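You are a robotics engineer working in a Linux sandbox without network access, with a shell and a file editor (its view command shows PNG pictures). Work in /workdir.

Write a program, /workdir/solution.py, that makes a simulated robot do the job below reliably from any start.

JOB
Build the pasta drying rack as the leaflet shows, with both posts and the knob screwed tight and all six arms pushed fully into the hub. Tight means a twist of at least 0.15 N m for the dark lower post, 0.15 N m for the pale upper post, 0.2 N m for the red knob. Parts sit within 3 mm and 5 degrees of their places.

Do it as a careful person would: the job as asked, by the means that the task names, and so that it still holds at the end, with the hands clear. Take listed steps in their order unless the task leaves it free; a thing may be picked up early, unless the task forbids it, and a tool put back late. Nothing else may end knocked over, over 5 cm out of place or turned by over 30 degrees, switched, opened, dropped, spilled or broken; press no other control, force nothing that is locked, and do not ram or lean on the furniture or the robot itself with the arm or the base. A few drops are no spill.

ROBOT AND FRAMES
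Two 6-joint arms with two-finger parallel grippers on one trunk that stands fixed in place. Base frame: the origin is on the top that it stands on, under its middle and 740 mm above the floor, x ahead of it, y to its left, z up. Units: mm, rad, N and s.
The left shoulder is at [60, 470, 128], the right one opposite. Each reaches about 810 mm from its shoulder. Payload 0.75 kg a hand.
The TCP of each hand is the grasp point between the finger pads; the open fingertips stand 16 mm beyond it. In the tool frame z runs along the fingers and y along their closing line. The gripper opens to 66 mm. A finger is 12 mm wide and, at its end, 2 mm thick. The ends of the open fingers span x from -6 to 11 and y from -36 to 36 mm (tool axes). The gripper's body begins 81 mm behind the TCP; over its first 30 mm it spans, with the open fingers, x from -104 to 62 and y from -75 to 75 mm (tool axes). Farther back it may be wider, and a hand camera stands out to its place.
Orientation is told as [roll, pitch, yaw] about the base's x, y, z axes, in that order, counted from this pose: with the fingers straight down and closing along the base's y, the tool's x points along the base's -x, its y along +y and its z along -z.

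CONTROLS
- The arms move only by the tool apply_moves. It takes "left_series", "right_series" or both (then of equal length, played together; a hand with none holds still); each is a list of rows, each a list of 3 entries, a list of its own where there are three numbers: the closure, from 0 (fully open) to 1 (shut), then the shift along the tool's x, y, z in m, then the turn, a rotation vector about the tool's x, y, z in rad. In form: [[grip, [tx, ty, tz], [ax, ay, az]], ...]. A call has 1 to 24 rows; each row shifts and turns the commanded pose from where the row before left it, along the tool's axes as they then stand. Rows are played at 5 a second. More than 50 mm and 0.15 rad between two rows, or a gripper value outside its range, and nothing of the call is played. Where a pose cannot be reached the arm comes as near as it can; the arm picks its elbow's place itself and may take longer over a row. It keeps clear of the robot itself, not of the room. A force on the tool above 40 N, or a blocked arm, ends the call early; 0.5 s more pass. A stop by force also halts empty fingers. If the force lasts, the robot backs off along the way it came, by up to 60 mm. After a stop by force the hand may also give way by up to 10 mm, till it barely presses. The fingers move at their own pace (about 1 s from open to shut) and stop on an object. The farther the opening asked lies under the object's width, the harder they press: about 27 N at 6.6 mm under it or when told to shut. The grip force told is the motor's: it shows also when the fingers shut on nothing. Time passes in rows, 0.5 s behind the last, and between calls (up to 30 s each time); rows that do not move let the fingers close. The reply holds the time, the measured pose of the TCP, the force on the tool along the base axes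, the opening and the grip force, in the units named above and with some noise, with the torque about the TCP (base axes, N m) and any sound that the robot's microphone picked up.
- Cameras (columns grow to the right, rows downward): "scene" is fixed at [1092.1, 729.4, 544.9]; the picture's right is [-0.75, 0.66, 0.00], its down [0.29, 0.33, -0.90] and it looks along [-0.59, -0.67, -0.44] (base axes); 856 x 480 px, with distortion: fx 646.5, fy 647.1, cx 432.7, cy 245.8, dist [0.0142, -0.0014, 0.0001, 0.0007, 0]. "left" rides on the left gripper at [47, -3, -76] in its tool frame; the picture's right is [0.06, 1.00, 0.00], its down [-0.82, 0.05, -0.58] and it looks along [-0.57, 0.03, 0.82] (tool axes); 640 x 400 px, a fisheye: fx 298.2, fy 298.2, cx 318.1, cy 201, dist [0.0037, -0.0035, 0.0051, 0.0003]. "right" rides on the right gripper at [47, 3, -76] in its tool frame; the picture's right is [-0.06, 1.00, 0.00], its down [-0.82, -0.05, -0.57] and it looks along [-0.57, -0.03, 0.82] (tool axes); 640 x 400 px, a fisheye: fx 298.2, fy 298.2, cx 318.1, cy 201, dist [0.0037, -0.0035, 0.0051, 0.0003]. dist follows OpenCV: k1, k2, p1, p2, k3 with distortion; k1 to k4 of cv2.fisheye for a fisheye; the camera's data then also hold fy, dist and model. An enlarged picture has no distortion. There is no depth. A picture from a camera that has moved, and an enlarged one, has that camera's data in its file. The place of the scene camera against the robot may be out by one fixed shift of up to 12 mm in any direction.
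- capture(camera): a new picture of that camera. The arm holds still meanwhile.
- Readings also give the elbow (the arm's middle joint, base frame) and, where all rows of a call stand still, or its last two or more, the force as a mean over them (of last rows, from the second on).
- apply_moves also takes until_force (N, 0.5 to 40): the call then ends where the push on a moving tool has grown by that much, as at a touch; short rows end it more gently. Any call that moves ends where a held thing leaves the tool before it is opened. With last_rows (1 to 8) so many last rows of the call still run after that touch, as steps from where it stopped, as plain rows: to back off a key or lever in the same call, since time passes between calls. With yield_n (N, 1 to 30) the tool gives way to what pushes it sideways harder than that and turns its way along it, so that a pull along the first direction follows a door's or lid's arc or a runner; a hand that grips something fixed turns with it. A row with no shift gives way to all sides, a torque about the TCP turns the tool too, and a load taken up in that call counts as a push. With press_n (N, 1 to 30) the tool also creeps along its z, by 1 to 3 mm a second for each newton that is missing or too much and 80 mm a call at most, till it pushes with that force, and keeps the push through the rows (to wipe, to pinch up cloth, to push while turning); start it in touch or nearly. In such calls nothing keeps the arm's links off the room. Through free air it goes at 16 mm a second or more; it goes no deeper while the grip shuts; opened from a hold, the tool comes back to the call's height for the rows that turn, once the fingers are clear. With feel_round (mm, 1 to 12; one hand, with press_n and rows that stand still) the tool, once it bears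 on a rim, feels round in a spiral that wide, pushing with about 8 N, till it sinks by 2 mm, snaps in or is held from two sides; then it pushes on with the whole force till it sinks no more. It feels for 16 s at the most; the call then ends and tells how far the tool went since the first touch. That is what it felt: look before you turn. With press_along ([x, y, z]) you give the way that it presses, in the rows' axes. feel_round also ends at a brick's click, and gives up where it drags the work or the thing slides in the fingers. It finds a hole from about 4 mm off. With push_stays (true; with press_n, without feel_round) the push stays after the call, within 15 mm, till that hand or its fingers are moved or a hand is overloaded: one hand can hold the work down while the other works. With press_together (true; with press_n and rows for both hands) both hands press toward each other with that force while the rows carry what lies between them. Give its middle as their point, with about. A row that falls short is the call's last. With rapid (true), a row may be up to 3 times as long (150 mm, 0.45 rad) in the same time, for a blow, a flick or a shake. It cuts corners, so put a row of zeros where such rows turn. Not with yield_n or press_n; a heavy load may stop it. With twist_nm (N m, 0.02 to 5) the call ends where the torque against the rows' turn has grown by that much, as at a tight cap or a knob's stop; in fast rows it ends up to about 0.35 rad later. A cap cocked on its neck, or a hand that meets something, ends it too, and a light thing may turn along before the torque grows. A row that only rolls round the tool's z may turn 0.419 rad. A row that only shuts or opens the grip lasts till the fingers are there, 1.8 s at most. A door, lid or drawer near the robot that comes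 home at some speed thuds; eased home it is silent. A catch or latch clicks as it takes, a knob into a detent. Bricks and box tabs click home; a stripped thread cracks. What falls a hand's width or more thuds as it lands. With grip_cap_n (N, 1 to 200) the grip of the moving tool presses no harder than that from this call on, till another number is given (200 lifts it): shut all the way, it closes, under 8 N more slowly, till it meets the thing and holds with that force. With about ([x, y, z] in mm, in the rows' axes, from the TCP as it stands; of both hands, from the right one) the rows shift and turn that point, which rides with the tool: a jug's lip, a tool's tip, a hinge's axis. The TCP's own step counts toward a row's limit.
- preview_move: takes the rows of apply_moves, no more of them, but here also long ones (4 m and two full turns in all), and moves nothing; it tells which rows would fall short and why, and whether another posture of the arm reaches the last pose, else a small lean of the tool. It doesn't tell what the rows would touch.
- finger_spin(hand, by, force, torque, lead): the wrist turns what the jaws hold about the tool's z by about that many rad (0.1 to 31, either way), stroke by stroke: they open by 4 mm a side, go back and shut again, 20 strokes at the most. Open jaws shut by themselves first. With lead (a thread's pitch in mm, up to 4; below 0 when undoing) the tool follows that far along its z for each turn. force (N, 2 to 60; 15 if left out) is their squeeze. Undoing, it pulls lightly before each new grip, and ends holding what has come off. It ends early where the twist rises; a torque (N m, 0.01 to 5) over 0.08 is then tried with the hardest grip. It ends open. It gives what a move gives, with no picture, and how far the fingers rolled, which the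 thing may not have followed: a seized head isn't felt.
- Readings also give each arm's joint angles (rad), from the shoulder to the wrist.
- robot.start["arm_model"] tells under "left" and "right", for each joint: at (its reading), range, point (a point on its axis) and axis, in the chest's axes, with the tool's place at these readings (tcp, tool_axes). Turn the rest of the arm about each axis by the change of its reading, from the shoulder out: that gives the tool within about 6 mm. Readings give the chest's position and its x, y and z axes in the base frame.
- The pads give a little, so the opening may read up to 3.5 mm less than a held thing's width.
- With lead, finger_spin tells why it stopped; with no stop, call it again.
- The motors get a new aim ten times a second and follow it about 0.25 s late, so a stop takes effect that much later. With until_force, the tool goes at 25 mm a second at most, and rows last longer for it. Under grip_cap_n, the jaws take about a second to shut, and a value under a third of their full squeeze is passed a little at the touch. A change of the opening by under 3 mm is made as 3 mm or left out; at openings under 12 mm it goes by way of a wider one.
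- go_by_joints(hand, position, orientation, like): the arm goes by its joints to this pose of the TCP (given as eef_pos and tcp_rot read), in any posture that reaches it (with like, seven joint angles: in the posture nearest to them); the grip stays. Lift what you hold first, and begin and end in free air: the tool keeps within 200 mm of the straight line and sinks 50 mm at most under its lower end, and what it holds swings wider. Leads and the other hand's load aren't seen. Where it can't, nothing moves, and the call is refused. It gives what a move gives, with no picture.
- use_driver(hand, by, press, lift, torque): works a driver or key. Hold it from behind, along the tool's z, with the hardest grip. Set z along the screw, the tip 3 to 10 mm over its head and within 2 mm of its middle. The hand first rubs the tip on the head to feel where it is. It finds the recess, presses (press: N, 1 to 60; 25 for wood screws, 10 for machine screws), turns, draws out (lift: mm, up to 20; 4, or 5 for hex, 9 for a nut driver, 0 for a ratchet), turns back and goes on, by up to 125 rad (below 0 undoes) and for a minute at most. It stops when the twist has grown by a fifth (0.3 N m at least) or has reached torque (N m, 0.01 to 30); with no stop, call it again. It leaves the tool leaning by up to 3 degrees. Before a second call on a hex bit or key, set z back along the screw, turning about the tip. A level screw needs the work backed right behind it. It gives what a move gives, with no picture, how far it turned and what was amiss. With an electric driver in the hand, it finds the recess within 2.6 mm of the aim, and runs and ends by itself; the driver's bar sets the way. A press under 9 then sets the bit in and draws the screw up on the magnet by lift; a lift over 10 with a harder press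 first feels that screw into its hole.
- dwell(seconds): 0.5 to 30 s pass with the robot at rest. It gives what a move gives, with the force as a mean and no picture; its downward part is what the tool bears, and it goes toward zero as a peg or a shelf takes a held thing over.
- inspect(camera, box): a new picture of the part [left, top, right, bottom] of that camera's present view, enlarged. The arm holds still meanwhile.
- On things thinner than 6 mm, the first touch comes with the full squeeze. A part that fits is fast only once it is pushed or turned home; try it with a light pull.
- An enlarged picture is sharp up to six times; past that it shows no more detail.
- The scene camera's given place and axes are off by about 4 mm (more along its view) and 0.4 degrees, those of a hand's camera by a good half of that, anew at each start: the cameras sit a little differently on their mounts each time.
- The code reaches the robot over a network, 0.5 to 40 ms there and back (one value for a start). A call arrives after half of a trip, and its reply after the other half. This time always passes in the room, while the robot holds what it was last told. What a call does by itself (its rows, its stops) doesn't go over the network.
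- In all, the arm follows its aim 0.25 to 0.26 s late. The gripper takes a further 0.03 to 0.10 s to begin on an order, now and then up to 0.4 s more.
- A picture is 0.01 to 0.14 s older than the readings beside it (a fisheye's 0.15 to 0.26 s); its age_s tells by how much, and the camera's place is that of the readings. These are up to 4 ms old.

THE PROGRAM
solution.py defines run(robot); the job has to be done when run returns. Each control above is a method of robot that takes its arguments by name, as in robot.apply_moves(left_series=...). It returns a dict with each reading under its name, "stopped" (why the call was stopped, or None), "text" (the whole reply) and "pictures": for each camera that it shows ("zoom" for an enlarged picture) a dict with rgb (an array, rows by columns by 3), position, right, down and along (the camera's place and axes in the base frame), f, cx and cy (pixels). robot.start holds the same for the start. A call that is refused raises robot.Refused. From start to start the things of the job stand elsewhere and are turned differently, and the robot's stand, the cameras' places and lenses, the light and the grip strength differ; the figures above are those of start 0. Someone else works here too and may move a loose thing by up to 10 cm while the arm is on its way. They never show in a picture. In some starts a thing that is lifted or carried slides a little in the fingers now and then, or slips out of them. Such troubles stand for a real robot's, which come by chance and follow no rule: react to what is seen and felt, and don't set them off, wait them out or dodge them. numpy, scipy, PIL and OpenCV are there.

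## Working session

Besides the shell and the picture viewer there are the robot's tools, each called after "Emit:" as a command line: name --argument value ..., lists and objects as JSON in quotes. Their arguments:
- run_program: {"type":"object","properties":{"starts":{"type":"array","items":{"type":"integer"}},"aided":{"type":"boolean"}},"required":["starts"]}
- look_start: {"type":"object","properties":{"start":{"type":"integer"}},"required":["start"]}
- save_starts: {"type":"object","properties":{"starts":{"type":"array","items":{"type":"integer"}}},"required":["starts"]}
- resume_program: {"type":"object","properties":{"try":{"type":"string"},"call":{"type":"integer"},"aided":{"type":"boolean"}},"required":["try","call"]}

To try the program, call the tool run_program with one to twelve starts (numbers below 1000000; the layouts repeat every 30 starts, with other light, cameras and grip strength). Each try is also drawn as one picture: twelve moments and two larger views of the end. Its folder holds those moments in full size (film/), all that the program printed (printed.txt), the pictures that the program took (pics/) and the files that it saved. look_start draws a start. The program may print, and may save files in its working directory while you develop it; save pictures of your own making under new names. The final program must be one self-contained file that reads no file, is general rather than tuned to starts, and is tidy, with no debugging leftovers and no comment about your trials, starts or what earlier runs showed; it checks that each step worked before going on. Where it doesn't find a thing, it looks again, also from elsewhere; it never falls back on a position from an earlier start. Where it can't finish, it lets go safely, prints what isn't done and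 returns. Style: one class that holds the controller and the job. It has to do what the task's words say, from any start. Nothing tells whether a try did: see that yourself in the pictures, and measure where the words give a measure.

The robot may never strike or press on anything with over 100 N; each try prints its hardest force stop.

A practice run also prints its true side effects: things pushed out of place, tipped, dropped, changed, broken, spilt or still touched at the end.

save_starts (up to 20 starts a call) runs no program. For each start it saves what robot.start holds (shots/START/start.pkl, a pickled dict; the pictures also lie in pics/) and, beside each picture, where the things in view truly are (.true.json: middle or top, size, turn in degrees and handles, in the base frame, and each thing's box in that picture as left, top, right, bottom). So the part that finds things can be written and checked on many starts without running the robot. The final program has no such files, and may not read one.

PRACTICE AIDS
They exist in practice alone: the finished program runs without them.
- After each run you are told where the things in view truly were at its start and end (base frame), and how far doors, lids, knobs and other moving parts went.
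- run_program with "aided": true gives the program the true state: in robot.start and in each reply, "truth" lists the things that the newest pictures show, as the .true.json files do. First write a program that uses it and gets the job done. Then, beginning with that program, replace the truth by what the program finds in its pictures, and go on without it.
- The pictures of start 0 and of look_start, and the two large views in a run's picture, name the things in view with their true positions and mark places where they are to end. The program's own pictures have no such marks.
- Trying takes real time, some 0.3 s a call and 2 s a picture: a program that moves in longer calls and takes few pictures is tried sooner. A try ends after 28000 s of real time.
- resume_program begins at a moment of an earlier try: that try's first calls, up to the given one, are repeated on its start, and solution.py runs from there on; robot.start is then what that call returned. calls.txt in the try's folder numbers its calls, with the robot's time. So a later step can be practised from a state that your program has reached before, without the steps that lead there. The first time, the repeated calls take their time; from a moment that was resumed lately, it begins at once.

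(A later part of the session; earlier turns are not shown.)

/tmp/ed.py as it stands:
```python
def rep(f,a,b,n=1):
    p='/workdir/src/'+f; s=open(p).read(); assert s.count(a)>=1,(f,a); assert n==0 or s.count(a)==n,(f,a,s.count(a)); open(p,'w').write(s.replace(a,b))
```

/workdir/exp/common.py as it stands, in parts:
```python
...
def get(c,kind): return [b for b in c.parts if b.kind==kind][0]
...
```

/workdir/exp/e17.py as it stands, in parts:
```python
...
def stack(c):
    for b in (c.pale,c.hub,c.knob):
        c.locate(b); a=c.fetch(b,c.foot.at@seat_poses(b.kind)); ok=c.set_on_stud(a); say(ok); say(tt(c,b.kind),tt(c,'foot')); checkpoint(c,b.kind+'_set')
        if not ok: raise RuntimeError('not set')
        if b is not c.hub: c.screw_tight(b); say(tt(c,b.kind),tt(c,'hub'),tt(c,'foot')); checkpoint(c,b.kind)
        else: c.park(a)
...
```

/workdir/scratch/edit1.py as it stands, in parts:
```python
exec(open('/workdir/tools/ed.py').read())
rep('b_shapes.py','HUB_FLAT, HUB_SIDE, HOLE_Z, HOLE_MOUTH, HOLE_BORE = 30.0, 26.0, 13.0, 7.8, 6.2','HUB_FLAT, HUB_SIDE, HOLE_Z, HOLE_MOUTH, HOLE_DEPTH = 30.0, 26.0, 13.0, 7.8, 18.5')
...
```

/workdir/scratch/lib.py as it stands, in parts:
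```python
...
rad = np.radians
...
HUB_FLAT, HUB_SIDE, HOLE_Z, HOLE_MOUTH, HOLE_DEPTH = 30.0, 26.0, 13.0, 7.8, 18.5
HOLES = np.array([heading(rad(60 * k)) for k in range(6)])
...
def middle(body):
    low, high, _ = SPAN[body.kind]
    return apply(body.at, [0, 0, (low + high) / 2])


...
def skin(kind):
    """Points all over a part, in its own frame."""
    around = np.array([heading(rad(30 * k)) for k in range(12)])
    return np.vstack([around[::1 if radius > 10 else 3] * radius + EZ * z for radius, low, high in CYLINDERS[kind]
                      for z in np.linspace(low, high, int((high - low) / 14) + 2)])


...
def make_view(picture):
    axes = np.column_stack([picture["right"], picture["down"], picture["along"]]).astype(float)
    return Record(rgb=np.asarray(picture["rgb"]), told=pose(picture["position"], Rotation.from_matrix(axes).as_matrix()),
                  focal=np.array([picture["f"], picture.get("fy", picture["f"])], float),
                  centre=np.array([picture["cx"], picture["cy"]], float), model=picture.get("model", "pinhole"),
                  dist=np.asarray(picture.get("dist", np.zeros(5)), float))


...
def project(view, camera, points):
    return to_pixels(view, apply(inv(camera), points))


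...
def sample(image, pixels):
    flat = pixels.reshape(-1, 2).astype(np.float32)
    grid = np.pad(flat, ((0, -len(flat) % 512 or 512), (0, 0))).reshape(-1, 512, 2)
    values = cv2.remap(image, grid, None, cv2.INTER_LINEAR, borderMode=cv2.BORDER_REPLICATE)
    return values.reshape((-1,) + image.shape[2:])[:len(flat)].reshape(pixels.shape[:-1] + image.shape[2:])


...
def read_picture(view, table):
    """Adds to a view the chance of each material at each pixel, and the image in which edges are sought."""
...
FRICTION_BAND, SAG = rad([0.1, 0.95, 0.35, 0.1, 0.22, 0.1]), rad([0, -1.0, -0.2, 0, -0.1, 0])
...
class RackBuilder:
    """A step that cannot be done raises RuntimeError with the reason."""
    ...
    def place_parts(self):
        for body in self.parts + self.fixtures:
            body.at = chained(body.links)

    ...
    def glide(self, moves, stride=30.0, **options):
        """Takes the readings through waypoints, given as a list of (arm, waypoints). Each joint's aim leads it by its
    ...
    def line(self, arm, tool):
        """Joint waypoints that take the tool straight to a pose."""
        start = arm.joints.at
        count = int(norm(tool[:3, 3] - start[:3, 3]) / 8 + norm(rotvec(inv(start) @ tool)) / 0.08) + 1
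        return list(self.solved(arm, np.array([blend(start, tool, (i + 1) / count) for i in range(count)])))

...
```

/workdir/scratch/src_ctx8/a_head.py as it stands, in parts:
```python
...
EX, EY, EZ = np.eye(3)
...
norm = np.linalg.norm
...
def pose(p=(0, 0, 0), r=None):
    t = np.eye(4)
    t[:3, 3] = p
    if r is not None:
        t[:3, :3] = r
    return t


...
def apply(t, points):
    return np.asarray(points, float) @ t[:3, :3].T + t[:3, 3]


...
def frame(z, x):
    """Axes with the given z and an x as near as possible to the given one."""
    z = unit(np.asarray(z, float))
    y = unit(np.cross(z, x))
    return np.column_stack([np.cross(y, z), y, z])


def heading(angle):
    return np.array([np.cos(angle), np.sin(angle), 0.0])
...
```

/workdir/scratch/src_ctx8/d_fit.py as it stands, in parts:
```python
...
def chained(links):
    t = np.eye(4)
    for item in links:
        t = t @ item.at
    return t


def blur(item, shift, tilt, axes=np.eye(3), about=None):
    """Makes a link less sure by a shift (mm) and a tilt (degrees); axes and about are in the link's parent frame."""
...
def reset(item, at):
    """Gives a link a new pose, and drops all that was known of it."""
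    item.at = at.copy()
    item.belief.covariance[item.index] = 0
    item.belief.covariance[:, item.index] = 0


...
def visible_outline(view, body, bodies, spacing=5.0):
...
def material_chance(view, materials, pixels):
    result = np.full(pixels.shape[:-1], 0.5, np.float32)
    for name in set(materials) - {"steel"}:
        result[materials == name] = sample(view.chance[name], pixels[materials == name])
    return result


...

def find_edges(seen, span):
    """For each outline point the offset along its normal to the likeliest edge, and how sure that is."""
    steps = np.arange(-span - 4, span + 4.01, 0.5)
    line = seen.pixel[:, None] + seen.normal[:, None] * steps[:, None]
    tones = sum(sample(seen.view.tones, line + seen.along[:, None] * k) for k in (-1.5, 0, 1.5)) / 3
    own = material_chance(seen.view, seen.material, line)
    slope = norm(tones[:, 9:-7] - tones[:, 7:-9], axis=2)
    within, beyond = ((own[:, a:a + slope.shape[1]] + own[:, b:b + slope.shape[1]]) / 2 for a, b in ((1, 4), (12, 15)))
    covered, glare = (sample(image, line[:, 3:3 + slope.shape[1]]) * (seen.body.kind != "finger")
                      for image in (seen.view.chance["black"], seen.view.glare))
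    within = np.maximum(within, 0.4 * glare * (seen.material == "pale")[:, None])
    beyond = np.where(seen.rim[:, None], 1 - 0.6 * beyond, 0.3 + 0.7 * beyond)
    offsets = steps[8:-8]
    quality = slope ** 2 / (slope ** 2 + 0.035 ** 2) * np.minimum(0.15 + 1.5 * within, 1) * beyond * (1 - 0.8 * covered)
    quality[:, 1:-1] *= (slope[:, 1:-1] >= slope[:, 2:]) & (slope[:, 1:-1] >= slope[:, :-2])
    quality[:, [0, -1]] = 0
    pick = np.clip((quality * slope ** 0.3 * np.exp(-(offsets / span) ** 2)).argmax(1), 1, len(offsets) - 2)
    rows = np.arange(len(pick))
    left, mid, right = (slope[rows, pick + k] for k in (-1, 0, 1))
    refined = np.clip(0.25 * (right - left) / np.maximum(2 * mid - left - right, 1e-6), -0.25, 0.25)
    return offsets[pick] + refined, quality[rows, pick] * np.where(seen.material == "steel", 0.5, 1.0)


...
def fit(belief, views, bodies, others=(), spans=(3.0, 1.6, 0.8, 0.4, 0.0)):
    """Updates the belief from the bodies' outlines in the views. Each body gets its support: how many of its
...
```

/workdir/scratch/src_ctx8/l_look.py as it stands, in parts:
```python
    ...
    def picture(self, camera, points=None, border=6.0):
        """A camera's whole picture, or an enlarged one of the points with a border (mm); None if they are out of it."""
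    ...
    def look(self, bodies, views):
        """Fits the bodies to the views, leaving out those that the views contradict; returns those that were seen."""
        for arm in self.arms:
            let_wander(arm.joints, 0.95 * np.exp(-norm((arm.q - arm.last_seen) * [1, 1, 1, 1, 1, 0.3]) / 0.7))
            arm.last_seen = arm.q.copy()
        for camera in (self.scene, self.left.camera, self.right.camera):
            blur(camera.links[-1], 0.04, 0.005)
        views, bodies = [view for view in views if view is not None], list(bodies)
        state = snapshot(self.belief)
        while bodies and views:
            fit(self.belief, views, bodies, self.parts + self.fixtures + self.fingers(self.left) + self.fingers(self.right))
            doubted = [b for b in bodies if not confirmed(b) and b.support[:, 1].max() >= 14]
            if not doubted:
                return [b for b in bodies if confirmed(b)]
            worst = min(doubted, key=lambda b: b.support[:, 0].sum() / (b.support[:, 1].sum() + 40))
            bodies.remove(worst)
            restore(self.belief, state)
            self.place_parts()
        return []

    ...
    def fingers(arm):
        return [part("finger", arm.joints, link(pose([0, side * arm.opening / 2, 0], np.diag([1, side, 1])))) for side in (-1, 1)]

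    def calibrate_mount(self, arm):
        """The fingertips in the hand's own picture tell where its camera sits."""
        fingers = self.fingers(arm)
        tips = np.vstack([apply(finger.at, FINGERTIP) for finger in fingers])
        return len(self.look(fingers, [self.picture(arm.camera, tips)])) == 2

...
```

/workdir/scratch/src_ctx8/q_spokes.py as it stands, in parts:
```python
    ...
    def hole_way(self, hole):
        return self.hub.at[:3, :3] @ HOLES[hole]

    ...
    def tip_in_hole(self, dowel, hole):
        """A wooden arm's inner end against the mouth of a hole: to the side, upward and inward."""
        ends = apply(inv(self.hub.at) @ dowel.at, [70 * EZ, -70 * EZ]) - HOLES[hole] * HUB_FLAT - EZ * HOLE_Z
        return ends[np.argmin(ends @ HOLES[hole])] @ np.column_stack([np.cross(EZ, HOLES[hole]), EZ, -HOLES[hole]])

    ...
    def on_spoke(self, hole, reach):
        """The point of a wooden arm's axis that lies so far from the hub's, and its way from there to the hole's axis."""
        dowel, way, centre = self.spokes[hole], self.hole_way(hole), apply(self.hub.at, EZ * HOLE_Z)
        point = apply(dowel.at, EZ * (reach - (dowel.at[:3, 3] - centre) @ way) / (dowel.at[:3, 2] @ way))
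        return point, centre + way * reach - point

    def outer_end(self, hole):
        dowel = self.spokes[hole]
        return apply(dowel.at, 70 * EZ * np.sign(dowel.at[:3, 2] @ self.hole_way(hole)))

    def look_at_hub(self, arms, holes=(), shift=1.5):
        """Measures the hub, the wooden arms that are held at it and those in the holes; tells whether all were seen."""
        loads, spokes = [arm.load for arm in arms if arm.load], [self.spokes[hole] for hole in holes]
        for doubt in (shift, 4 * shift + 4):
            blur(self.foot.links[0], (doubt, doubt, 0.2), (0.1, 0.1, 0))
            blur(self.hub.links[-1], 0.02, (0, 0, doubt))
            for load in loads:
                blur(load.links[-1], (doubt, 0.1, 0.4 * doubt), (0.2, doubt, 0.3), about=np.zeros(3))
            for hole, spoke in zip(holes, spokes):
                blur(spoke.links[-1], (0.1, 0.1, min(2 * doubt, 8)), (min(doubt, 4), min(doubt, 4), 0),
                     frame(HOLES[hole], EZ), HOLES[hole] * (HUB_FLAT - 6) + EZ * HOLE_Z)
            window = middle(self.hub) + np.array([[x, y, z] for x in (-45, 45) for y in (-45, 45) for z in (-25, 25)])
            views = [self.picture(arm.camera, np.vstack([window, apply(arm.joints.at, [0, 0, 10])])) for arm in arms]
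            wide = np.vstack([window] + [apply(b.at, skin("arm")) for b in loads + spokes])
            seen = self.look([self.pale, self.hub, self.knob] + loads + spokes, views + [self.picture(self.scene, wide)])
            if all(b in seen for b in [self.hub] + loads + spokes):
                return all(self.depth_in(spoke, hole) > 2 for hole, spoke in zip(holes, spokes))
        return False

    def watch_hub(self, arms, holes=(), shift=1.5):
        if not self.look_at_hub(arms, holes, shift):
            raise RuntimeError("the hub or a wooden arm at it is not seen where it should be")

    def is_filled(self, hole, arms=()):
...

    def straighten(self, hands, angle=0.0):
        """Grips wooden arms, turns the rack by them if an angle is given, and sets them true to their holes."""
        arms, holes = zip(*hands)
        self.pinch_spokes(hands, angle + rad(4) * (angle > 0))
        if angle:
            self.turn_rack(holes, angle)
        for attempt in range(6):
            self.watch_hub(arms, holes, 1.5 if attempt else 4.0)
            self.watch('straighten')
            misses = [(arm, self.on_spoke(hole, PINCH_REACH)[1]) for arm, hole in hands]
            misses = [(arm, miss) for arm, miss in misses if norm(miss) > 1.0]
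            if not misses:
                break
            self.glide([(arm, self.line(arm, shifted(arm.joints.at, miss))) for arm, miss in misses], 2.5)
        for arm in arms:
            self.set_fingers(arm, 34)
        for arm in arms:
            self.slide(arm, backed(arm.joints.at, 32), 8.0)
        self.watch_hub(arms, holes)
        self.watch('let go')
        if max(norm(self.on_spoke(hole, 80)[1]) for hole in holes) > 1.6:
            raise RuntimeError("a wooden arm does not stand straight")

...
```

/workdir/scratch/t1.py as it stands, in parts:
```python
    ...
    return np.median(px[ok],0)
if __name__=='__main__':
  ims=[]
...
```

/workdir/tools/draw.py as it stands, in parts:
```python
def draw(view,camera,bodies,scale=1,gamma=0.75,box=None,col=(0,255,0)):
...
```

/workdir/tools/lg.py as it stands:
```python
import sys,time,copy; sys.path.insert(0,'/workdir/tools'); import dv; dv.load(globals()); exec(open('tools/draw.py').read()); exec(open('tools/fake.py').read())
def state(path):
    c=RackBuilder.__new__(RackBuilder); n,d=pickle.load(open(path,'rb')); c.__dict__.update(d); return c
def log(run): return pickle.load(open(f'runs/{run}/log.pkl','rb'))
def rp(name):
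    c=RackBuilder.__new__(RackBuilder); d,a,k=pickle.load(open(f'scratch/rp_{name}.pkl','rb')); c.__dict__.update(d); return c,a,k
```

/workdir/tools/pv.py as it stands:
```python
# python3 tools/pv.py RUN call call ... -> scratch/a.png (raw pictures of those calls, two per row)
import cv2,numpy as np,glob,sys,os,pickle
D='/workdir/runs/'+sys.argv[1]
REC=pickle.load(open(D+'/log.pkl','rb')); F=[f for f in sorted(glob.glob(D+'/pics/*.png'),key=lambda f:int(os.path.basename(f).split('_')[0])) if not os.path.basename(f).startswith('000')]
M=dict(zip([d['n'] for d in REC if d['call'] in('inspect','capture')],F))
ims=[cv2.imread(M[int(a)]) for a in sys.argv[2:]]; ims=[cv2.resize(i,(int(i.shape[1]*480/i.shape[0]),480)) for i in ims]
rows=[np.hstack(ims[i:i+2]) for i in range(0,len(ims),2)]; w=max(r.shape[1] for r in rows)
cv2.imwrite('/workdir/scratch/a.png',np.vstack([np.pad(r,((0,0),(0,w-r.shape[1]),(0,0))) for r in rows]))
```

```bash
cd /workdir; awk '/CHECKPOINT hub/{f=1} f' runs/026_start10/log.txt | grep -vE "^\s|^Trace|^Runtime|arm\+|tray\+" | head -32 | cut -c1-260
```

```text
[434] CHECKPOINT hub 434
[435]   look 0.1s foot+[[189/197]][1.3 1.5 0. ] tool 0.0 0.5
[438]   look 0.1s knob+[[62/68]/[0/0]/[0/0]][-0.2  0.  -0.1] tool 0.0 0.0
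[439] grasp knob ('left', np.float64(1.1), np.int64(34), np.float64(58.0), 35, array([16.19,  0.  , 18.84]), array([-0.57,  0.  , -0.82]))
[441]   look 0.1s knob+[[320/395]][ 1.2 -2.2  0.1] tool 1.6 0.1
[444]   look 0.1s knob+[[314/383]][-0.1  0.1  0. ] tool 0.1 0.0
[449]   look 0.2s knob+[[325/384]/[107/115]][-0.5  0.1  0.8] tool 1.4 0.1
[453]   look 0.5s knob+[[224/247]/[34/43]] foot-[[0/0]/[0/0]] dark-[[0/0]/[0/0]] pale+[[12/16]/[57/60]] hub+[[263/263]/[265/267]] tool 1.3 0.1
[458]   look 0.5s knob+[[221/249]/[34/43]] foot-[[0/0]/[0/0]] dark-[[0/0]/[0/0]] pale+[[6/11]/[59/62]] hub+[[276/276]/[255/258]] tool 0.2 0.0
[460] hover [  0.58   0.12 265.42] [-0.05 -0.09]
[463]   look 0.5s knob+[[219/251]/[35/41]] foot-[[0/0]/[0/0]] dark-[[0/0]/[0/0]] pale+[[1/6]/[53/55]] hub+[[295/295]/[228/254]] tool 0.6 0.0
[463] down [ -0.31  -0.56 258.95] [-0.03  0.21] [  9.5 -13.8  10.2]
[467]   look 0.4s knob+[[319/380]/[100/108]][-0.8 -0.1 -0.3] pale+[[5/7]/[23/26]][-0.4  0.   0. ] hub+[[183/186]/[220/246]][-0.5  0.1 -0. ] tool 0.4 0.0
[467] sits True 7.80 [-0.22 -0.1 ] [-0.18  0.12]
[468]   look 0.1s foot+[[209/216]][0.6 0.5 0. ] tool 0.1 0.0
[468] stroke left 18 48.00
[471]   look 0.4s pale+[[0/1]/[21/24]][-0.2 -0.6  0.1] hub+[[221/224]/[236/253]][-0.3 -0.5  0.1] knob+[[120/171]/[114/121]][-0.3 -0.6  0. ] tool 0.5 0.2
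[475] held True [-4.8 -6.2 13.9] [384.16 -63.2   38.22]
[477]   look 0.4s pale+[[0/1]/[20/24]][0.3 0.2 0. ] hub+[[223/226]/[267/269]][0.2 0.3 0. ] knob+[[114/169]/[112/123]][0.3 0.3 0. ] tool 0.4 0.1
[483]   end [0.75 2.09 1.28] T [ 0.15  0.11 -0.12] F [-0.8  0.7  0.9] 32.00
[486]   end [-0.29  2.23  2.71] T [-0.11 -0.15  0.2 ] F [-17.7  15.9 -11.2] 0.00
[488]   end [-0.16  1.58 -0.01] T [-0.01 -0.04  0.  ] F [-9.9  8.6 -6.4] 0.00
[491]   look 0.8s pale+[[1/3]/[20/24]][ 0.  0. -0.] hub+[[223/226]/[257/269]][-0.   0.1 -0. ] knob-[[2/141]/[0/34]][-0.   0.1 -0. ] tool 0.4 0.0
[493]   look 0.9s pale+[[1/2]/[20/24]][-0.1  0.  -0. ] hub+[[222/224]/[278/280]][-0.1  0.1 -0. ] knob-[[0/137]/[0/35]][-0.1  0.1 -0. ] tool 0.2 0.0
[493] TROUBLE screw_tight the knob is not seen on the rack Traceback (most recent call last):

[495] explore left 2 0.7s
[499]   look 0.1s foot+[[219/226]][-0.2  0.2  0. ] tool 0.6 0.0
[499] stroke left 18 48.00
[499] explore left 2 0.4s
[503]   look 0.8s pale+[[0/1]/[20/24]][ 0.1 -0.1  0. ] hub+[[250/250]/[270/272]][-0. -0.  0.] knob-[[0/131]/[0/57]][-0.  0.  0.] tool 0.9 0.0
[505]   look 0.8s pale+[[1/1]/[20/23]][-0.1 -0.1 -0. ] hub+[[248/248]/[270/271]][-0.1 -0.1 -0. ] knob-[[0/130]/[0/57]][-0.1 -0.1 -0. ] tool 0.2 0.0
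```

```bash
cd /workdir; python3 - <<'E'
exec(open('tools/lg.py').read())
L=log('026_start10')
for d in L[476:489]:
    print(d['n'],d['call'],len(d['kw'].get('left_series',[])),d['left_eef_pos'] if 'left_eef_pos' in d else '',d.get('left_opening'),d.get('left_grasp_force'),d.get('left_ft_force'),d.get('left_torque'),[l for l in d['text'].split('\n') if 'thud' in l or 'micro' in l or 'click' in l])
E
python3 tools/pv.py 026_start10 476 477
```

```text
477 inspect 0  None None None None []
478 apply_moves 4 [369.6, 1.6, 275.2] 57.6 0.1 [7.7, -27.0, 9.9] [0.23, 0.0, 0.22] []
479 apply_moves 4 [369.1, 4.0, 285.3] 57.6 0.1 [3.4, -11.0, 7.2] [0.11, 0.21, 0.13] []
480 apply_moves 4 [370.2, 2.8, 277.5] 57.6 0.0 [-5.0, 15.4, -9.8] [-0.16, -0.18, -0.15] []
481 apply_moves 4 [369.5, 4.3, 285.3] 57.6 0.1 [3.2, -10.8, 5.4] [0.12, 0.09, 0.19] []
482 apply_moves 4 [370.3, 2.6, 278.5] 57.6 0.0 [-4.5, 14.9, -8.3] [-0.14, -0.13, -0.11] []
483 apply_moves 21 [369.0, 4.3, 287.2] 32.0 32.9 [-0.8, 0.7, 0.9] [0.15, 0.11, -0.12] []
484 apply_moves 22 [370.7, 3.7, 282.5] 57.6 0.0 [3.6, -13.4, 7.5] [0.22, 0.04, 0.17] []
485 apply_moves 4 [371.0, 2.8, 278.6] 57.6 0.0 [1.4, -4.0, 2.7] [0.01, 0.14, 0.03] []
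486 apply_moves 21 [367.9, 4.5, 288.7] 0.0 24.9 [-17.7, 15.9, -11.2] [-0.11, -0.15, 0.2] []
487 apply_moves 22 [370.3, 3.6, 281.0] 57.6 0.1 [-0.9, 0.6, -0.2] [0.04, 0.05, 0.04] []
488 apply_moves 21 [368.1, 3.7, 286.0] 0.0 24.2 [-9.9, 8.6, -6.4] [-0.01, -0.04, 0.0] []
489 apply_moves 22 [369.5, 3.8, 282.1] 58.4 0.0 [2.3, -6.1, 3.5] [0.1, 0.24, 0.13] []
```

View /workdir/scratch/a.png

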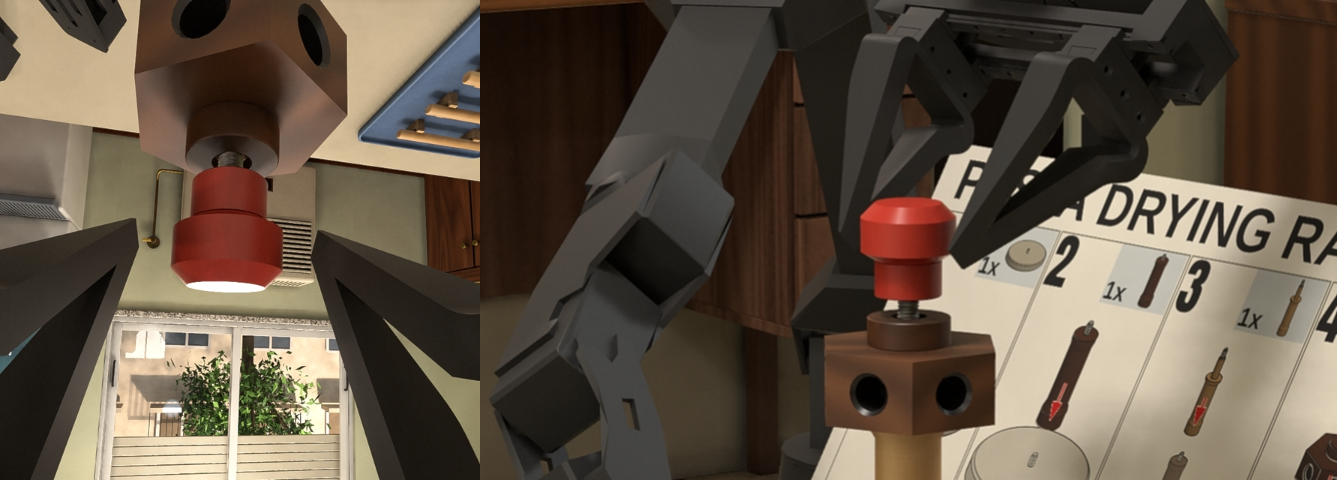

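```bash
cd /workdir; python3 - <<'E'
exec(open('tools/lg.py').read())
L=log('026_start10')
for d in L[468:489]:
    if d['call']=='apply_moves' and 'left_series' in d['kw']: print(d['n'],'q',np.degrees(d['q'][0]),'aim-q',np.degrees(d['aim'][0]-d['q'][0]),'lead',np.degrees(d['lead'][0]))
E
cat scratch/dump?.txt; ls scratch/cases | wc -l
```

```text
469 q [-71.77  40.27  29.9   46.22  98.34 -66.  ] aim-q [ 0.01 -2.16  0.23  0.12 -0.33 -0.28] lead [-0.07 -1.48  0.15  0.16 -0.41 -0.09]
478 q [-71.2   39.41  32.78  45.75  96.38 -66.81] aim-q [ 0.05 -1.84 -1.02  0.29  0.33 -0.04] lead [-0.04 -1.72  0.14  0.15 -0.32 -0.19]
479 q [-71.13  39.47  30.57  45.78  97.65 -66.14] aim-q [ 0.   -1.26  0.46  0.4  -0.48 -0.57] lead [-0.01 -1.64 -0.38  0.23 -0.   -0.11]
480 q [-71.12  39.48  32.2   45.86  96.76 -66.53] aim-q [-0.04 -1.21 -0.56  0.35  0.04 -0.44] lead [-0.02 -1.6   0.05  0.29 -0.25 -0.33]
481 q [-71.1   39.53  30.52  45.91  97.63 -66.31] aim-q [-0.03 -1.6   0.77  0.26 -0.66 -0.58] lead [-0.02 -1.55 -0.28  0.3  -0.09 -0.36]
482 q [-71.11  39.47  32.03  45.83  96.74 -66.5 ] aim-q [-0.08 -1.49 -0.08  0.38 -0.14 -0.55] lead [-0.02 -1.55  0.24  0.3  -0.38 -0.36]
483 q [-41.29  37.9   33.99 -47.32  95.7   70.5 ] aim-q [-0.06 -1.12  0.25 -0.34 -0.55  0.39] lead [-0.03 -1.55  0.05  0.3  -0.24 -0.44]
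484 q [-71.06  39.48  31.22  45.93  97.14 -66.57] aim-q [-0.15 -1.17  0.24  0.33 -0.21 -0.52] lead [-0.03 -1.55  0.05  0.3  -0.24 -0.44]
485 q [-71.07  39.88  31.29  45.99  97.12 -66.59] aim-q [-0.19 -1.53  0.52  0.23 -0.35 -0.54] lead [-0.08 -1.51  0.18  0.3  -0.26 -0.47]
486 q [-41.39  37.97  33.51 -47.23  96.07  70.3 ] aim-q [-0.05 -1.28  0.97 -0.43 -0.95  0.54] lead [-0.12 -1.65  0.29  0.3  -0.27 -0.49]
487 q [-71.11  39.68  31.19  46.05  97.36 -66.53] aim-q [-0.18 -1.46  0.51  0.21 -0.46 -0.61] lead [-0.12 -1.65  0.29  0.3  -0.27 -0.49]
488 q [-41.39  37.91  34.23 -47.37  95.68  70.45] aim-q [-0.08 -1.27  0.4  -0.36 -0.67  0.33] lead [-0.14 -1.69  0.43  0.23 -0.38 -0.55]
489 q [-71.13  39.08  32.01  45.81  96.97 -66.81] aim-q [-0.19 -0.92 -0.16  0.37 -0.19 -0.39] lead [-0.14 -1.69  0.43  0.23 -0.38 -0.55]
150
```

```bash
cd /workdir; cat > scratch/st.py <<'E'
exec(open('tools/lg.py').read())
import re
for n in (3,5,8,9,10,11,14,16,17,19,0,2):
    L=log('026_start%d'%n); runs=[]; k=0
    for d in L:
        small=d['call']=='apply_moves' and max(len(d['kw'].get(s+'_series',[])) for s in('left','right'))==4
        if small: k+=1
        elif k: runs.append(k); k=0
    T=open('runs/026_start%d/log.txt'%n).read()
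    ends=[]; 
    for blk in T.split('stroke ')[1:]:
        z=[float(m.split()[2]) for m in re.findall(r'end \[([^\]]*)\]',blk)]
        if z: ends.append('%s:first %.1f mean %.1f max %.1f n%d'%(blk.split('\n')[0].replace('.00',''),z[0],np.mean(z),max(z),len(z)))
    print(n,np.bincount(np.minimum(runs,8))[1:],' | '.join(ends[:3]))
E
python3 scratch/st.py
```

```text
3 [13 14 15  7  3  3 10  5] right 18 16:first -5.5 mean -3.4 max 0.5 n13
5 [31 13  9  3  6  1  2  1] right 14 48:first -2.5 mean -0.6 max 5.0 n17 | left 14 40:first -2.5 mean -1.3 max 0.6 n17 | left 14 40:first -2.9 mean -0.6 max 1.2 n24
8 [31 15  9 11  7  2 12  5] right 19 8:first -0.6 mean -3.1 max 1.6 n13 | left 18 32:first -1.9 mean -2.0 max 0.4 n13 | left 17 48:first -1.7 mean -0.4 max 4.2 n19
9 [24 10 14  5  2  2  5  2] right 17 32:first 0.3 mean -1.5 max 2.6 n15 | left 19 32:first -2.2 mean -0.8 max 3.2 n13 | left 18 48:first 0.5 mean 0.5 max 3.2 n19
10 [14 10 11  5  3  1  4  1] right 19 32:first -3.4 mean -2.8 max 0.1 n13 | right 19 32:first -3.2 mean -3.0 max -0.2 n13 | left 18 48:first 1.3 mean 1.3 max 2.7 n3
11 [40 15 11 10  3  5  7 17] right 15 32:first 2.3 mean -2.4 max 2.3 n16 | left 18 40:first -0.3 mean -1.1 max 1.6 n14 | left 17 48:first -1.7 mean -0.8 max 1.8 n21
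14 [22 13  9  5  9  4  4  3] right 17 32:first 4.6 mean -1.1 max 4.6 n14 | left 16 48:first 2.5 mean 1.2 max 4.1 n16 | left 15 56:first -1.0 mean 1.5 max 8.6 n24
16 [28 23 12  8  5  4  5  3] right 16 32:first 0.4 mean -1.1 max 0.7 n16 | left 18 40:first -1.8 mean -2.4 max 3.2 n13 | left 16 48:first -1.6 mean -3.1 max 0.4 n22
17 [17 17 16  9  7  1  5  2] right 18 24:first -3.4 mean -2.2 max 1.9 n13 | left 17 40:first -2.3 mean -1.5 max 4.2 n13 | left 17 56:first -0.9 mean -2.0 max 1.3 n20
19 [32 11  6  5  6  4  8 17] right 16 40:first -4.5 mean -1.3 max 1.9 n16
0 [30 18 16 11  5  5  6] right 15 16:first 3.3 mean -2.0 max 3.3 n16 | left 18 48:first -0.5 mean 0.5 max 3.4 n15 | left 15 48:first 2.1 mean 1.4 max 5.8 n22
2 [22 15 11  6  2  1  4  2] right 18 40:first 1.9 mean -0.9 max 2.4 n13 | left 20 48:first -3.1 mean -2.1 max -0.4 n13 | left 18 48:first 0.8 mean 1.1 max 2.6 n19
```

```bash
cd /workdir; cat > scratch/st2.py <<'E'
exec(open('tools/lg.py').read())
allr=[]
for n in (3,5,8,9,10,11,14,16,17,19,0,2):
    L=log('026_start%d'%n); out=[]
    for i,s in enumerate(('left','right')):
        rows=[]; last={}
        for p,d in zip(L,L[1:]):
            if d['call']!='apply_moves' or s+'_series' not in d['kw']: continue
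            if len(d['kw'][s+'_series'])!=4: last={}; continue
            for j in range(6):
                da=d['aim'][i][j]-p['aim'][i][j]; dq=d['q'][i][j]-p['q'][i][j]
                if abs(dq)<rad(0.1) or da*dq<=0: continue
                w=np.sign(dq); e=d['aim'][i][j]+0.7*w*FRICTION_BAND[j]-d['q'][i][j]
                if j in last and last[j][0]==-w: rows.append((j,np.degrees(w*(e-last[j][1])/2),np.degrees(abs(dq)),np.degrees(d['q'][i][2])))
                last[j]=(w,e)
        r=np.array(rows); allr.append(r)
        out.append(s[0]+' '+' '.join('%.2f(%.2f)'%(np.median(r[r[:,0]==j,1]),np.std(r[r[:,0]==j,1])) if (r[:,0]==j).sum()>2 else '-' for j in range(5)))
    print(n,*out)
r=np.vstack(allr)
for j in (0,1,2,4):
    x=r[r[:,0]==j]; print(j,'by step',[('%.2f'%np.median(x[(x[:,2]>a)&(x[:,2]<=b),1]),int(((x[:,2]>a)&(x[:,2]<=b)).sum())) for a,b in ((0,.25),(.25,.5),(.5,1),(1,9)) if ((x[:,2]>a)&(x[:,2]<=b)).any()],'by elbow',['%.2f'%np.median(x[(x[:,3]>a)&(x[:,3]<=b),1]) for a,b in ((0,36),(36,45),(45,60),(60,80),(80,180)) if ((x[:,3]>a)&(x[:,3]<=b)).any()])
E
python3 scratch/st2.py; cat scratch/dump?.txt
```

```text
3 l 0.08(0.02) 1.06(0.05) 0.27(0.09) 0.02(0.08) 0.11(0.09) r 0.06(0.01) - 0.23(0.13) 0.03(0.04) 0.09(0.14)
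5 l - - 0.22(0.09) 0.01(0.10) 0.08(0.09) r - - 0.22(0.15) 0.03(0.12) 0.07(0.11)
8 l - - 0.24(0.16) 0.03(0.08) 0.10(0.09) r 0.06(0.05) 1.03(0.12) 0.21(0.14) 0.01(0.07) 0.09(0.09)
9 l - 0.88(0.03) 0.21(0.16) 0.01(0.05) 0.06(0.11) r - - 0.26(0.12) -0.01(0.10) 0.08(0.11)
10 l - - 0.21(0.32) -0.02(0.06) 0.11(0.13) r - - 0.22(0.19) 0.05(0.08) 0.09(0.12)
11 l 0.08(0.06) 0.89(0.08) 0.28(0.15) 0.01(0.12) 0.12(0.10) r - 0.95(0.13) 0.30(0.13) 0.01(0.08) 0.12(0.13)
14 l 0.07(0.01) 0.87(0.04) 0.15(0.23) -0.01(0.11) 0.08(0.14) r 0.08(0.03) - 0.09(0.25) 0.04(0.06) 0.10(0.14)
16 l 0.07(0.03) 0.96(0.04) 0.19(0.11) -0.02(0.06) 0.08(0.10) r - - 0.23(0.12) 0.01(0.10) 0.07(0.10)
17 l 0.06(0.03) 0.92(0.09) 0.05(0.38) -0.00(0.07) 0.02(0.17) r - 0.91(0.07) 0.18(0.30) 0.07(0.05) 0.09(0.17)
19 l - 0.92(0.05) 0.26(0.09) 0.01(0.13) 0.14(0.05) r - - 0.20(0.13) 0.01(0.08) 0.12(0.06)
0 l - 0.80(0.14) 0.20(0.26) -0.01(0.08) 0.09(0.14) r - - 0.27(0.11) 0.04(0.08) 0.11(0.14)
2 l - - 0.26(0.11) -0.00(0.05) 0.10(0.07) r 0.06(0.03) - 0.19(0.25) -0.03(0.09) 0.08(0.12)
0 by step [('0.06', 64), ('0.01', 2)] by elbow ['0.06', '0.06', '0.07', '0.07', '0.05']
1 by step [('0.97', 44), ('0.88', 30), ('0.87', 8)] by elbow ['0.91', '0.90', '0.96', '0.96', '0.93']
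2 by step [('0.30', 165), ('0.24', 201), ('0.13', 153), ('-0.16', 78)] by elbow ['0.06', '0.16', '0.21', '0.25', '0.26']
4 by step [('0.15', 268), ('0.09', 311), ('-0.01', 181), ('-0.25', 35)] by elbow ['0.03', '0.07', '0.08', '0.10', '0.12']
026_start16 ended 1153 1153 RuntimeError('the hub or a wooden arm at it is not seen where it should be')
026_start8 ended 1161 1161 RuntimeError('the hub or a wooden arm at it is not seen where it should be')
```

```bash
cd /workdir
python3 - <<'E'
exec(open('/workdir/tools/ed.py').read())
rep('a_head.py','''    return np.column_stack([np.cross(y, z), y, z])


def heading''','''    return np.stack([np.cross(y, z), y, z], -1)


def heading''')
rep('d_fit.py','''def find_edges(seen, span):''','''def likeness(seen, step, within, beyond, pixels):
    """How much a step in tone looks like the body's edge, given the chance of its material on either side."""
    covered, glare = (sample(image, pixels) * (seen.body.kind != "finger") for image in (seen.view.chance["black"], seen.view.glare))
    within = np.maximum(within, 0.4 * glare * (seen.material == "pale")[:, None])
    beyond = np.where(seen.rim[:, None], 1 - 0.6 * beyond, 0.3 + 0.7 * beyond)
    return step ** 2 / (step ** 2 + 0.035 ** 2) * np.minimum(0.15 + 1.5 * within, 1) * beyond * (1 - 0.8 * covered)


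def agreement(seen, axes, origins, reach):
    """For each of many poses of a body, how much of its outline lies within reach (mm) of an edge."""
    camera = chained(seen.view.links)
    span = np.maximum(reach * seen.view.focal[0] / norm(apply(seen.body.at, seen.point) - camera[:3, 3], axis=1), 1.0)
    pixels = project(seen.view, camera, np.tensordot(seen.point, axes, (1, 2)) + origins)
    inner, outer = (pixels + side * (seen.normal * span[:, None])[:, None] for side in (-1, 1))
    step = norm(sample(seen.view.tones, inner) - sample(seen.view.tones, outer), axis=2) / np.sqrt(4 * span)[:, None]
    within, beyond = (material_chance(seen.view, seen.material, at) for at in (inner, outer))
    rarity = (np.abs(seen.normal @ seen.normal.T) > 0.9).sum(1) ** -0.5
    return rarity @ likeness(seen, step, within, beyond, inner)


def find_edges(seen, span):''')
rep('d_fit.py','''    covered, glare = (sample(image, line[:, 3:3 + slope.shape[1]]) * (seen.body.kind != "finger")
                      for image in (seen.view.chance["black"], seen.view.glare))
    within = np.maximum(within, 0.4 * glare * (seen.material == "pale")[:, None])
    beyond = np.where(seen.rim[:, None], 1 - 0.6 * beyond, 0.3 + 0.7 * beyond)
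    offsets = steps[8:-8]
    quality = slope ** 2 / (slope ** 2 + 0.035 ** 2) * np.minimum(0.15 + 1.5 * within, 1) * beyond * (1 - 0.8 * covered)
''','''    offsets, quality = steps[8:-8], likeness(seen, slope, within, beyond, line[:, 3:3 + slope.shape[1]])
''')
rep('q_spokes.py','''    def look_at_hub(self, arms''','''    def seek_spoke(self, hole, views):
        """Tries a wooden arm in all the ways that it can sit in its hole, and leaves it in the one that fits best."""
        dowel, way = self.spokes[hole], HOLES[hole]
        own, pivot = dowel.links[-1], way * (HUB_FLAT - 6) + EZ * HOLE_Z
        low, high = np.array([HOLE_DEPTH if dowel.home else 3, -11, -11]), np.array([HOLE_DEPTH + 1.5 * (not dowel.home), 11, 11])

        def seated(tried):
            axes = frame(np.column_stack([np.full(len(tried), 125), tried[:, 1:]]) @ [way, np.cross(EZ, way), EZ], EZ)
            return axes, pivot + axes[..., 2] * (76 - tried[:, :1])

        chance, tried = np.random.default_rng(0), np.array([[HOLE_DEPTH, 0, 0]])
        for reach, count in ((1.6, 600 if dowel.home else 3000), (0.8, 800), (0.4, 500), (0.2, 300), (0, 0)):
            axes, origins = seated(tried)
            reset(own, pose(origins[0], axes[0]))
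            self.place_parts()
            if not count:
                break
            fresh = chance.uniform(low, high, (count, 3)) if len(tried) == 1 else tried[np.arange(count) % len(tried)]
            tried = np.clip(np.vstack([tried, fresh + chance.normal(0, reach, (count, 3)) * [2, 1, 1]]), low, high)
            axes, origins = seated(tried)
            outlines = (visible_outline(view, dowel, self.screens(), 8.0) for view in views)
            score = sum((agreement(seen, self.hub.at[:3, :3] @ axes, apply(self.hub.at, origins), reach)
                         for seen in outlines if seen), np.zeros(len(tried)))
            tried = tried[np.argsort(-score)[:int(25 * reach)]]
        dowel.score = score.max()
        blur(own, (0.15, 0.15, 0.1 if dowel.home else 0.5), (0.2, 0.2, 0), frame(way, EZ), pivot)

    def look_at_hub(self, arms''')
s=open('/workdir/src/q_spokes.py').read()
a=s.index('        loads, spokes = [arm.load'); b=s.index('    def watch_hub')
s=s[:a]+'''        loads, spokes = [arm.load for arm in arms if arm.load], [self.spokes[hole] for hole in holes]
        for doubt in (shift, 4 * shift + 4):
            blur(self.foot.links[0], (doubt, doubt, 0.2), (0.1, 0.1, 0))
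            blur(self.hub.links[-1], 0.02, (0, 0, doubt))
            for load in loads:
                blur(load.links[-1], (doubt, 0.1, 0.4 * doubt), (0.2, doubt, 0.3), about=np.zeros(3))
            window = middle(self.hub) + np.array([[x, y, z] for x in (-45, 45) for y in (-45, 45) for z in (-25, 25)])
            wide = np.vstack([window] + [apply(b.at, skin("arm")) for b in loads + spokes])
            ends = np.array([self.outer_end(hole) + EZ * z for hole in holes for z in (-14, 14)]).reshape(-1, 3)
            views = [self.picture(arm.camera, np.vstack([window, apply(arm.joints.at, [0, 0, 10]),
                                                         ends[norm(ends - arm.joints.at[:3, 3], axis=1) < 110]])) for arm in arms]
            views = [view for view in views + [self.picture(self.scene, wide, 10.0)] if view]
            seen = self.look([self.pale, self.hub, self.knob] + loads, views)
            if all(b in seen for b in [self.hub] + loads):
                for hole in holes:
                    self.seek_spoke(hole, views)
                if len(self.look(spokes, views)) == len(spokes):
                    return True
        return False

'''+s[b:]
open('/workdir/src/q_spokes.py','w').write(s)
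rep('l_look.py','''            fit(self.belief, views, bodies, self.parts + self.fixtures + self.fingers(self.left) + self.fingers(self.right))''','''            fit(self.belief, views, bodies, self.screens())''')
rep('l_look.py','''    def calibrate_mount(self''','''    def screens(self):
        """All that is known to stand in the cameras' way."""
        return self.parts + self.fixtures + self.fingers(self.left) + self.fingers(self.right)

    def calibrate_mount(self''')
E
cat > scratch/cs.py <<'E'
# python3 scratch/cs.py PATTERN [save] : runs the new look_at_hub on dumped cases
exec(open('tools/lg.py').read())
np.set_printoptions(precision=1,suppress=True,linewidth=220)
def case(f,home=None):
    C=pickle.load(open(f,'rb')); d,arms,holes,shift=pickle.loads(C['blob']); c=RackBuilder.__new__(RackBuilder); c.__dict__.update(d)
    V={}
    for name,p in C['pics']:
        cam={'scene':c.scene,'left':c.left.camera,'right':c.right.camera}[name]; j=json.load(open(p[:-3]+'json')); j['rgb']=cv2.imread(p)[...,::-1].copy()
        v=make_view(j); v.links=cam.links; V.setdefault(name,read_picture(v,c.scene.table if cam.table is None else cam.table))
    c.picture=lambda cam,*a:V.get(cam.name)
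    for h in holes: c.spokes[h].home=(C['by'][1] in('straighten',)) if home is None else home
    return c,arms,holes,shift,C,list(V.values())
def overlay(c,V,bodies,h=420):
    ims=[draw(v,chained(v.links),bodies) for v in V]; return np.hstack([cv2.resize(i,(int(i.shape[1]*h/i.shape[0]),h),interpolation=cv2.INTER_AREA) for i in ims])
if __name__=='__main__':
  for f in sorted(glob.glob('scratch/cases/026_start'+sys.argv[1]+'.pkl')):
    C=pickle.load(open(f,'rb'))
    if not C['holes'] or C['by'][0]=='watch': continue
    c,arms,holes,shift,C,V=case(f); t=time.time(); ok=c.look_at_hub(arms,holes,shift); t=time.time()-t
    print(f[23:-4],C['by'][C['by'][0]=='watch_hub'][:6],'old',int(C['ok']),'new',int(ok),*['| d%.1f %s s%.0f %s'%(c.tip_in_hole(c.spokes[k],k)[2],np.array([m@np.cross(EZ,c.hole_way(k)),m[2]]),getattr(c.spokes[k],'score',0),str(c.spokes[k].support.astype(int).tolist()).replace(', ','/').replace(']/[',' ')[2:-2]) for k in holes for m in [-c.on_spoke(k,80)[1]]],flush=True)
    os.makedirs('scratch/ov',exist_ok=True); cv2.imwrite('scratch/ov/'+f[23:-4]+'.jpg',overlay(c,V,[c.hub]+[c.spokes[k] for k in holes]))
E
cat scratch/dump?.txt | cut -c1-40; time OMP_NUM_THREADS=1 python3 scratch/cs.py '9_*'
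```

```text
026_start16 ended 1153 1153 RuntimeError
026_start9 ended 761 761 RuntimeError('t
026_start14 ended 872 872 RuntimeError('
026_start8 ended 1161 1161 RuntimeError(
026_start17 ended 837 837 RuntimeError('
026_start11 ended 1118 1118 RuntimeErrorTraceback (most recent call last):
  File "/workdir/scratch/cs.py", line 16, in <module>
    for f in sorted(glob.glob('scratch/cases/026_start'+sys.argv[1]+'.pkl')):
                    ^^^^
NameError: name 'glob' is not defined. Did you forget to import 'glob'?

real	0m0.605s
user	0m0.376s
sys	0m0.040s
```

```bash
cd /workdir; sed -i 's/^import sys,time,copy;/import sys,time,copy,glob,os;/' tools/lg.py; time OMP_NUM_THREADS=1 python3 scratch/cs.py '9_*'
```

```text
9_0549 is_fil old 1 new 1 | d12.4 [0.4 0.7] s21 100/100 176/177
9_0609 is_fil old 1 new 1 | d6.0 [ 0.3 -0.2] s18 93/93 140/140
9_0614 push_h old 1 new 1 | d12.2 [0.4 0.4] s28 180/196 0/0 175/175 | d6.0 [ 0.3 -0.2] s24 0/0 200/201 140/140
9_0646 push_h old 0 new 1 | d17.1 [0.5 1.3] s24 180/190 0/0 134/134 | d18.0 [-0.2  3.2] s24 0/0 181/181 128/128
9_0653 is_fil old 1 new 1 | d19.2 [1.3 1.5] s13 167/167
9_0654 is_fil old 1 new 1 | d8.2 [-4.8  1.8] s11 137/138
9_0657 push_h old 1 new 1 | d18.1 [0.5 1.7] s28 176/189 0/0 168/169 | d18.0 [-0.   2.8] s25 0/0 188/189 128/128
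9_0689 push_h old 1 new 1 | d18.0 [ 0.4 -1.4] s26 173/187 0/0 155/156 | d18.5 [-0.8  2.1] s25 0/0 182/184 127/127
9_0693 pinch_ old 1 new 1 | d18.2 [ 0.4 -1.2] s20 85/85 166/166
9_0700 pinch_ old 1 new 1 | d18.8 [-0.7  2. ] s17 96/96 126/126
9_0709 straig old 0 new 0 | d18.4 [-3.5  3.1] s20 95/110 22/24 68/68 | d18.5 [0.9 3.1] s3 0/0 38/91 0/0
9_0723 pinch_ old 0 new 1 | d15.2 [-2.5 -0.2] s19 99/99 160/160
9_0729 pinch_ old 0 new 1 | d14.4 [-2.5 -0.1] s19 97/97 150/150
9_0735 pinch_ old 1 new 1 | d15.5 [-2.6 -0.3] s19 96/96 156/157
9_0743 pinch_ old 0 new 1 | d4.2 [-2.9  2.3] s9 116/116 0/21
9_0750 pinch_ old 1 new 1 | d15.5 [-2.6 -0.3] s19 97/97 156/156
9_0759 pinch_ old 0 new 1 | d11.5 [-1.3 -0.8] s8 99/103 12/33
real	0m32.867s
user	0m20.983s
sys	0m0.204s
```

```bash
cd /workdir; ls runs/026_start9 | grep -v look_ | tr '\n' ' '; ls runs/026_start9/film | tr '\n' ' '; python3 - <<'E'
import cv2,numpy as np
fs=['9_0709','9_0735','9_0743']
ims=[cv2.imread('scratch/ov/%s.jpg'%f) for f in fs]; w=max(i.shape[1] for i in ims)
cv2.imwrite('scratch/a.png',np.vstack([np.pad(r,((0,0),(0,w-r.shape[1]),(0,0))) for r in ims]))
E
```

```text
calls.txt film film.png log.pkl log.txt pics printed.txt solution.py start.pkl state_dark.pkl state_hub.pkl state_knob.pkl state_pair0.pkl state_pale.pkl 00_0s.png 01_46s.png 02_116s.png 03_166s.png 04_241s.png 05_392s.png 06_520s.png 07_747s.png 08_875s.png 09_1037s.png 10_1237s.png 11_1425s.png 
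```

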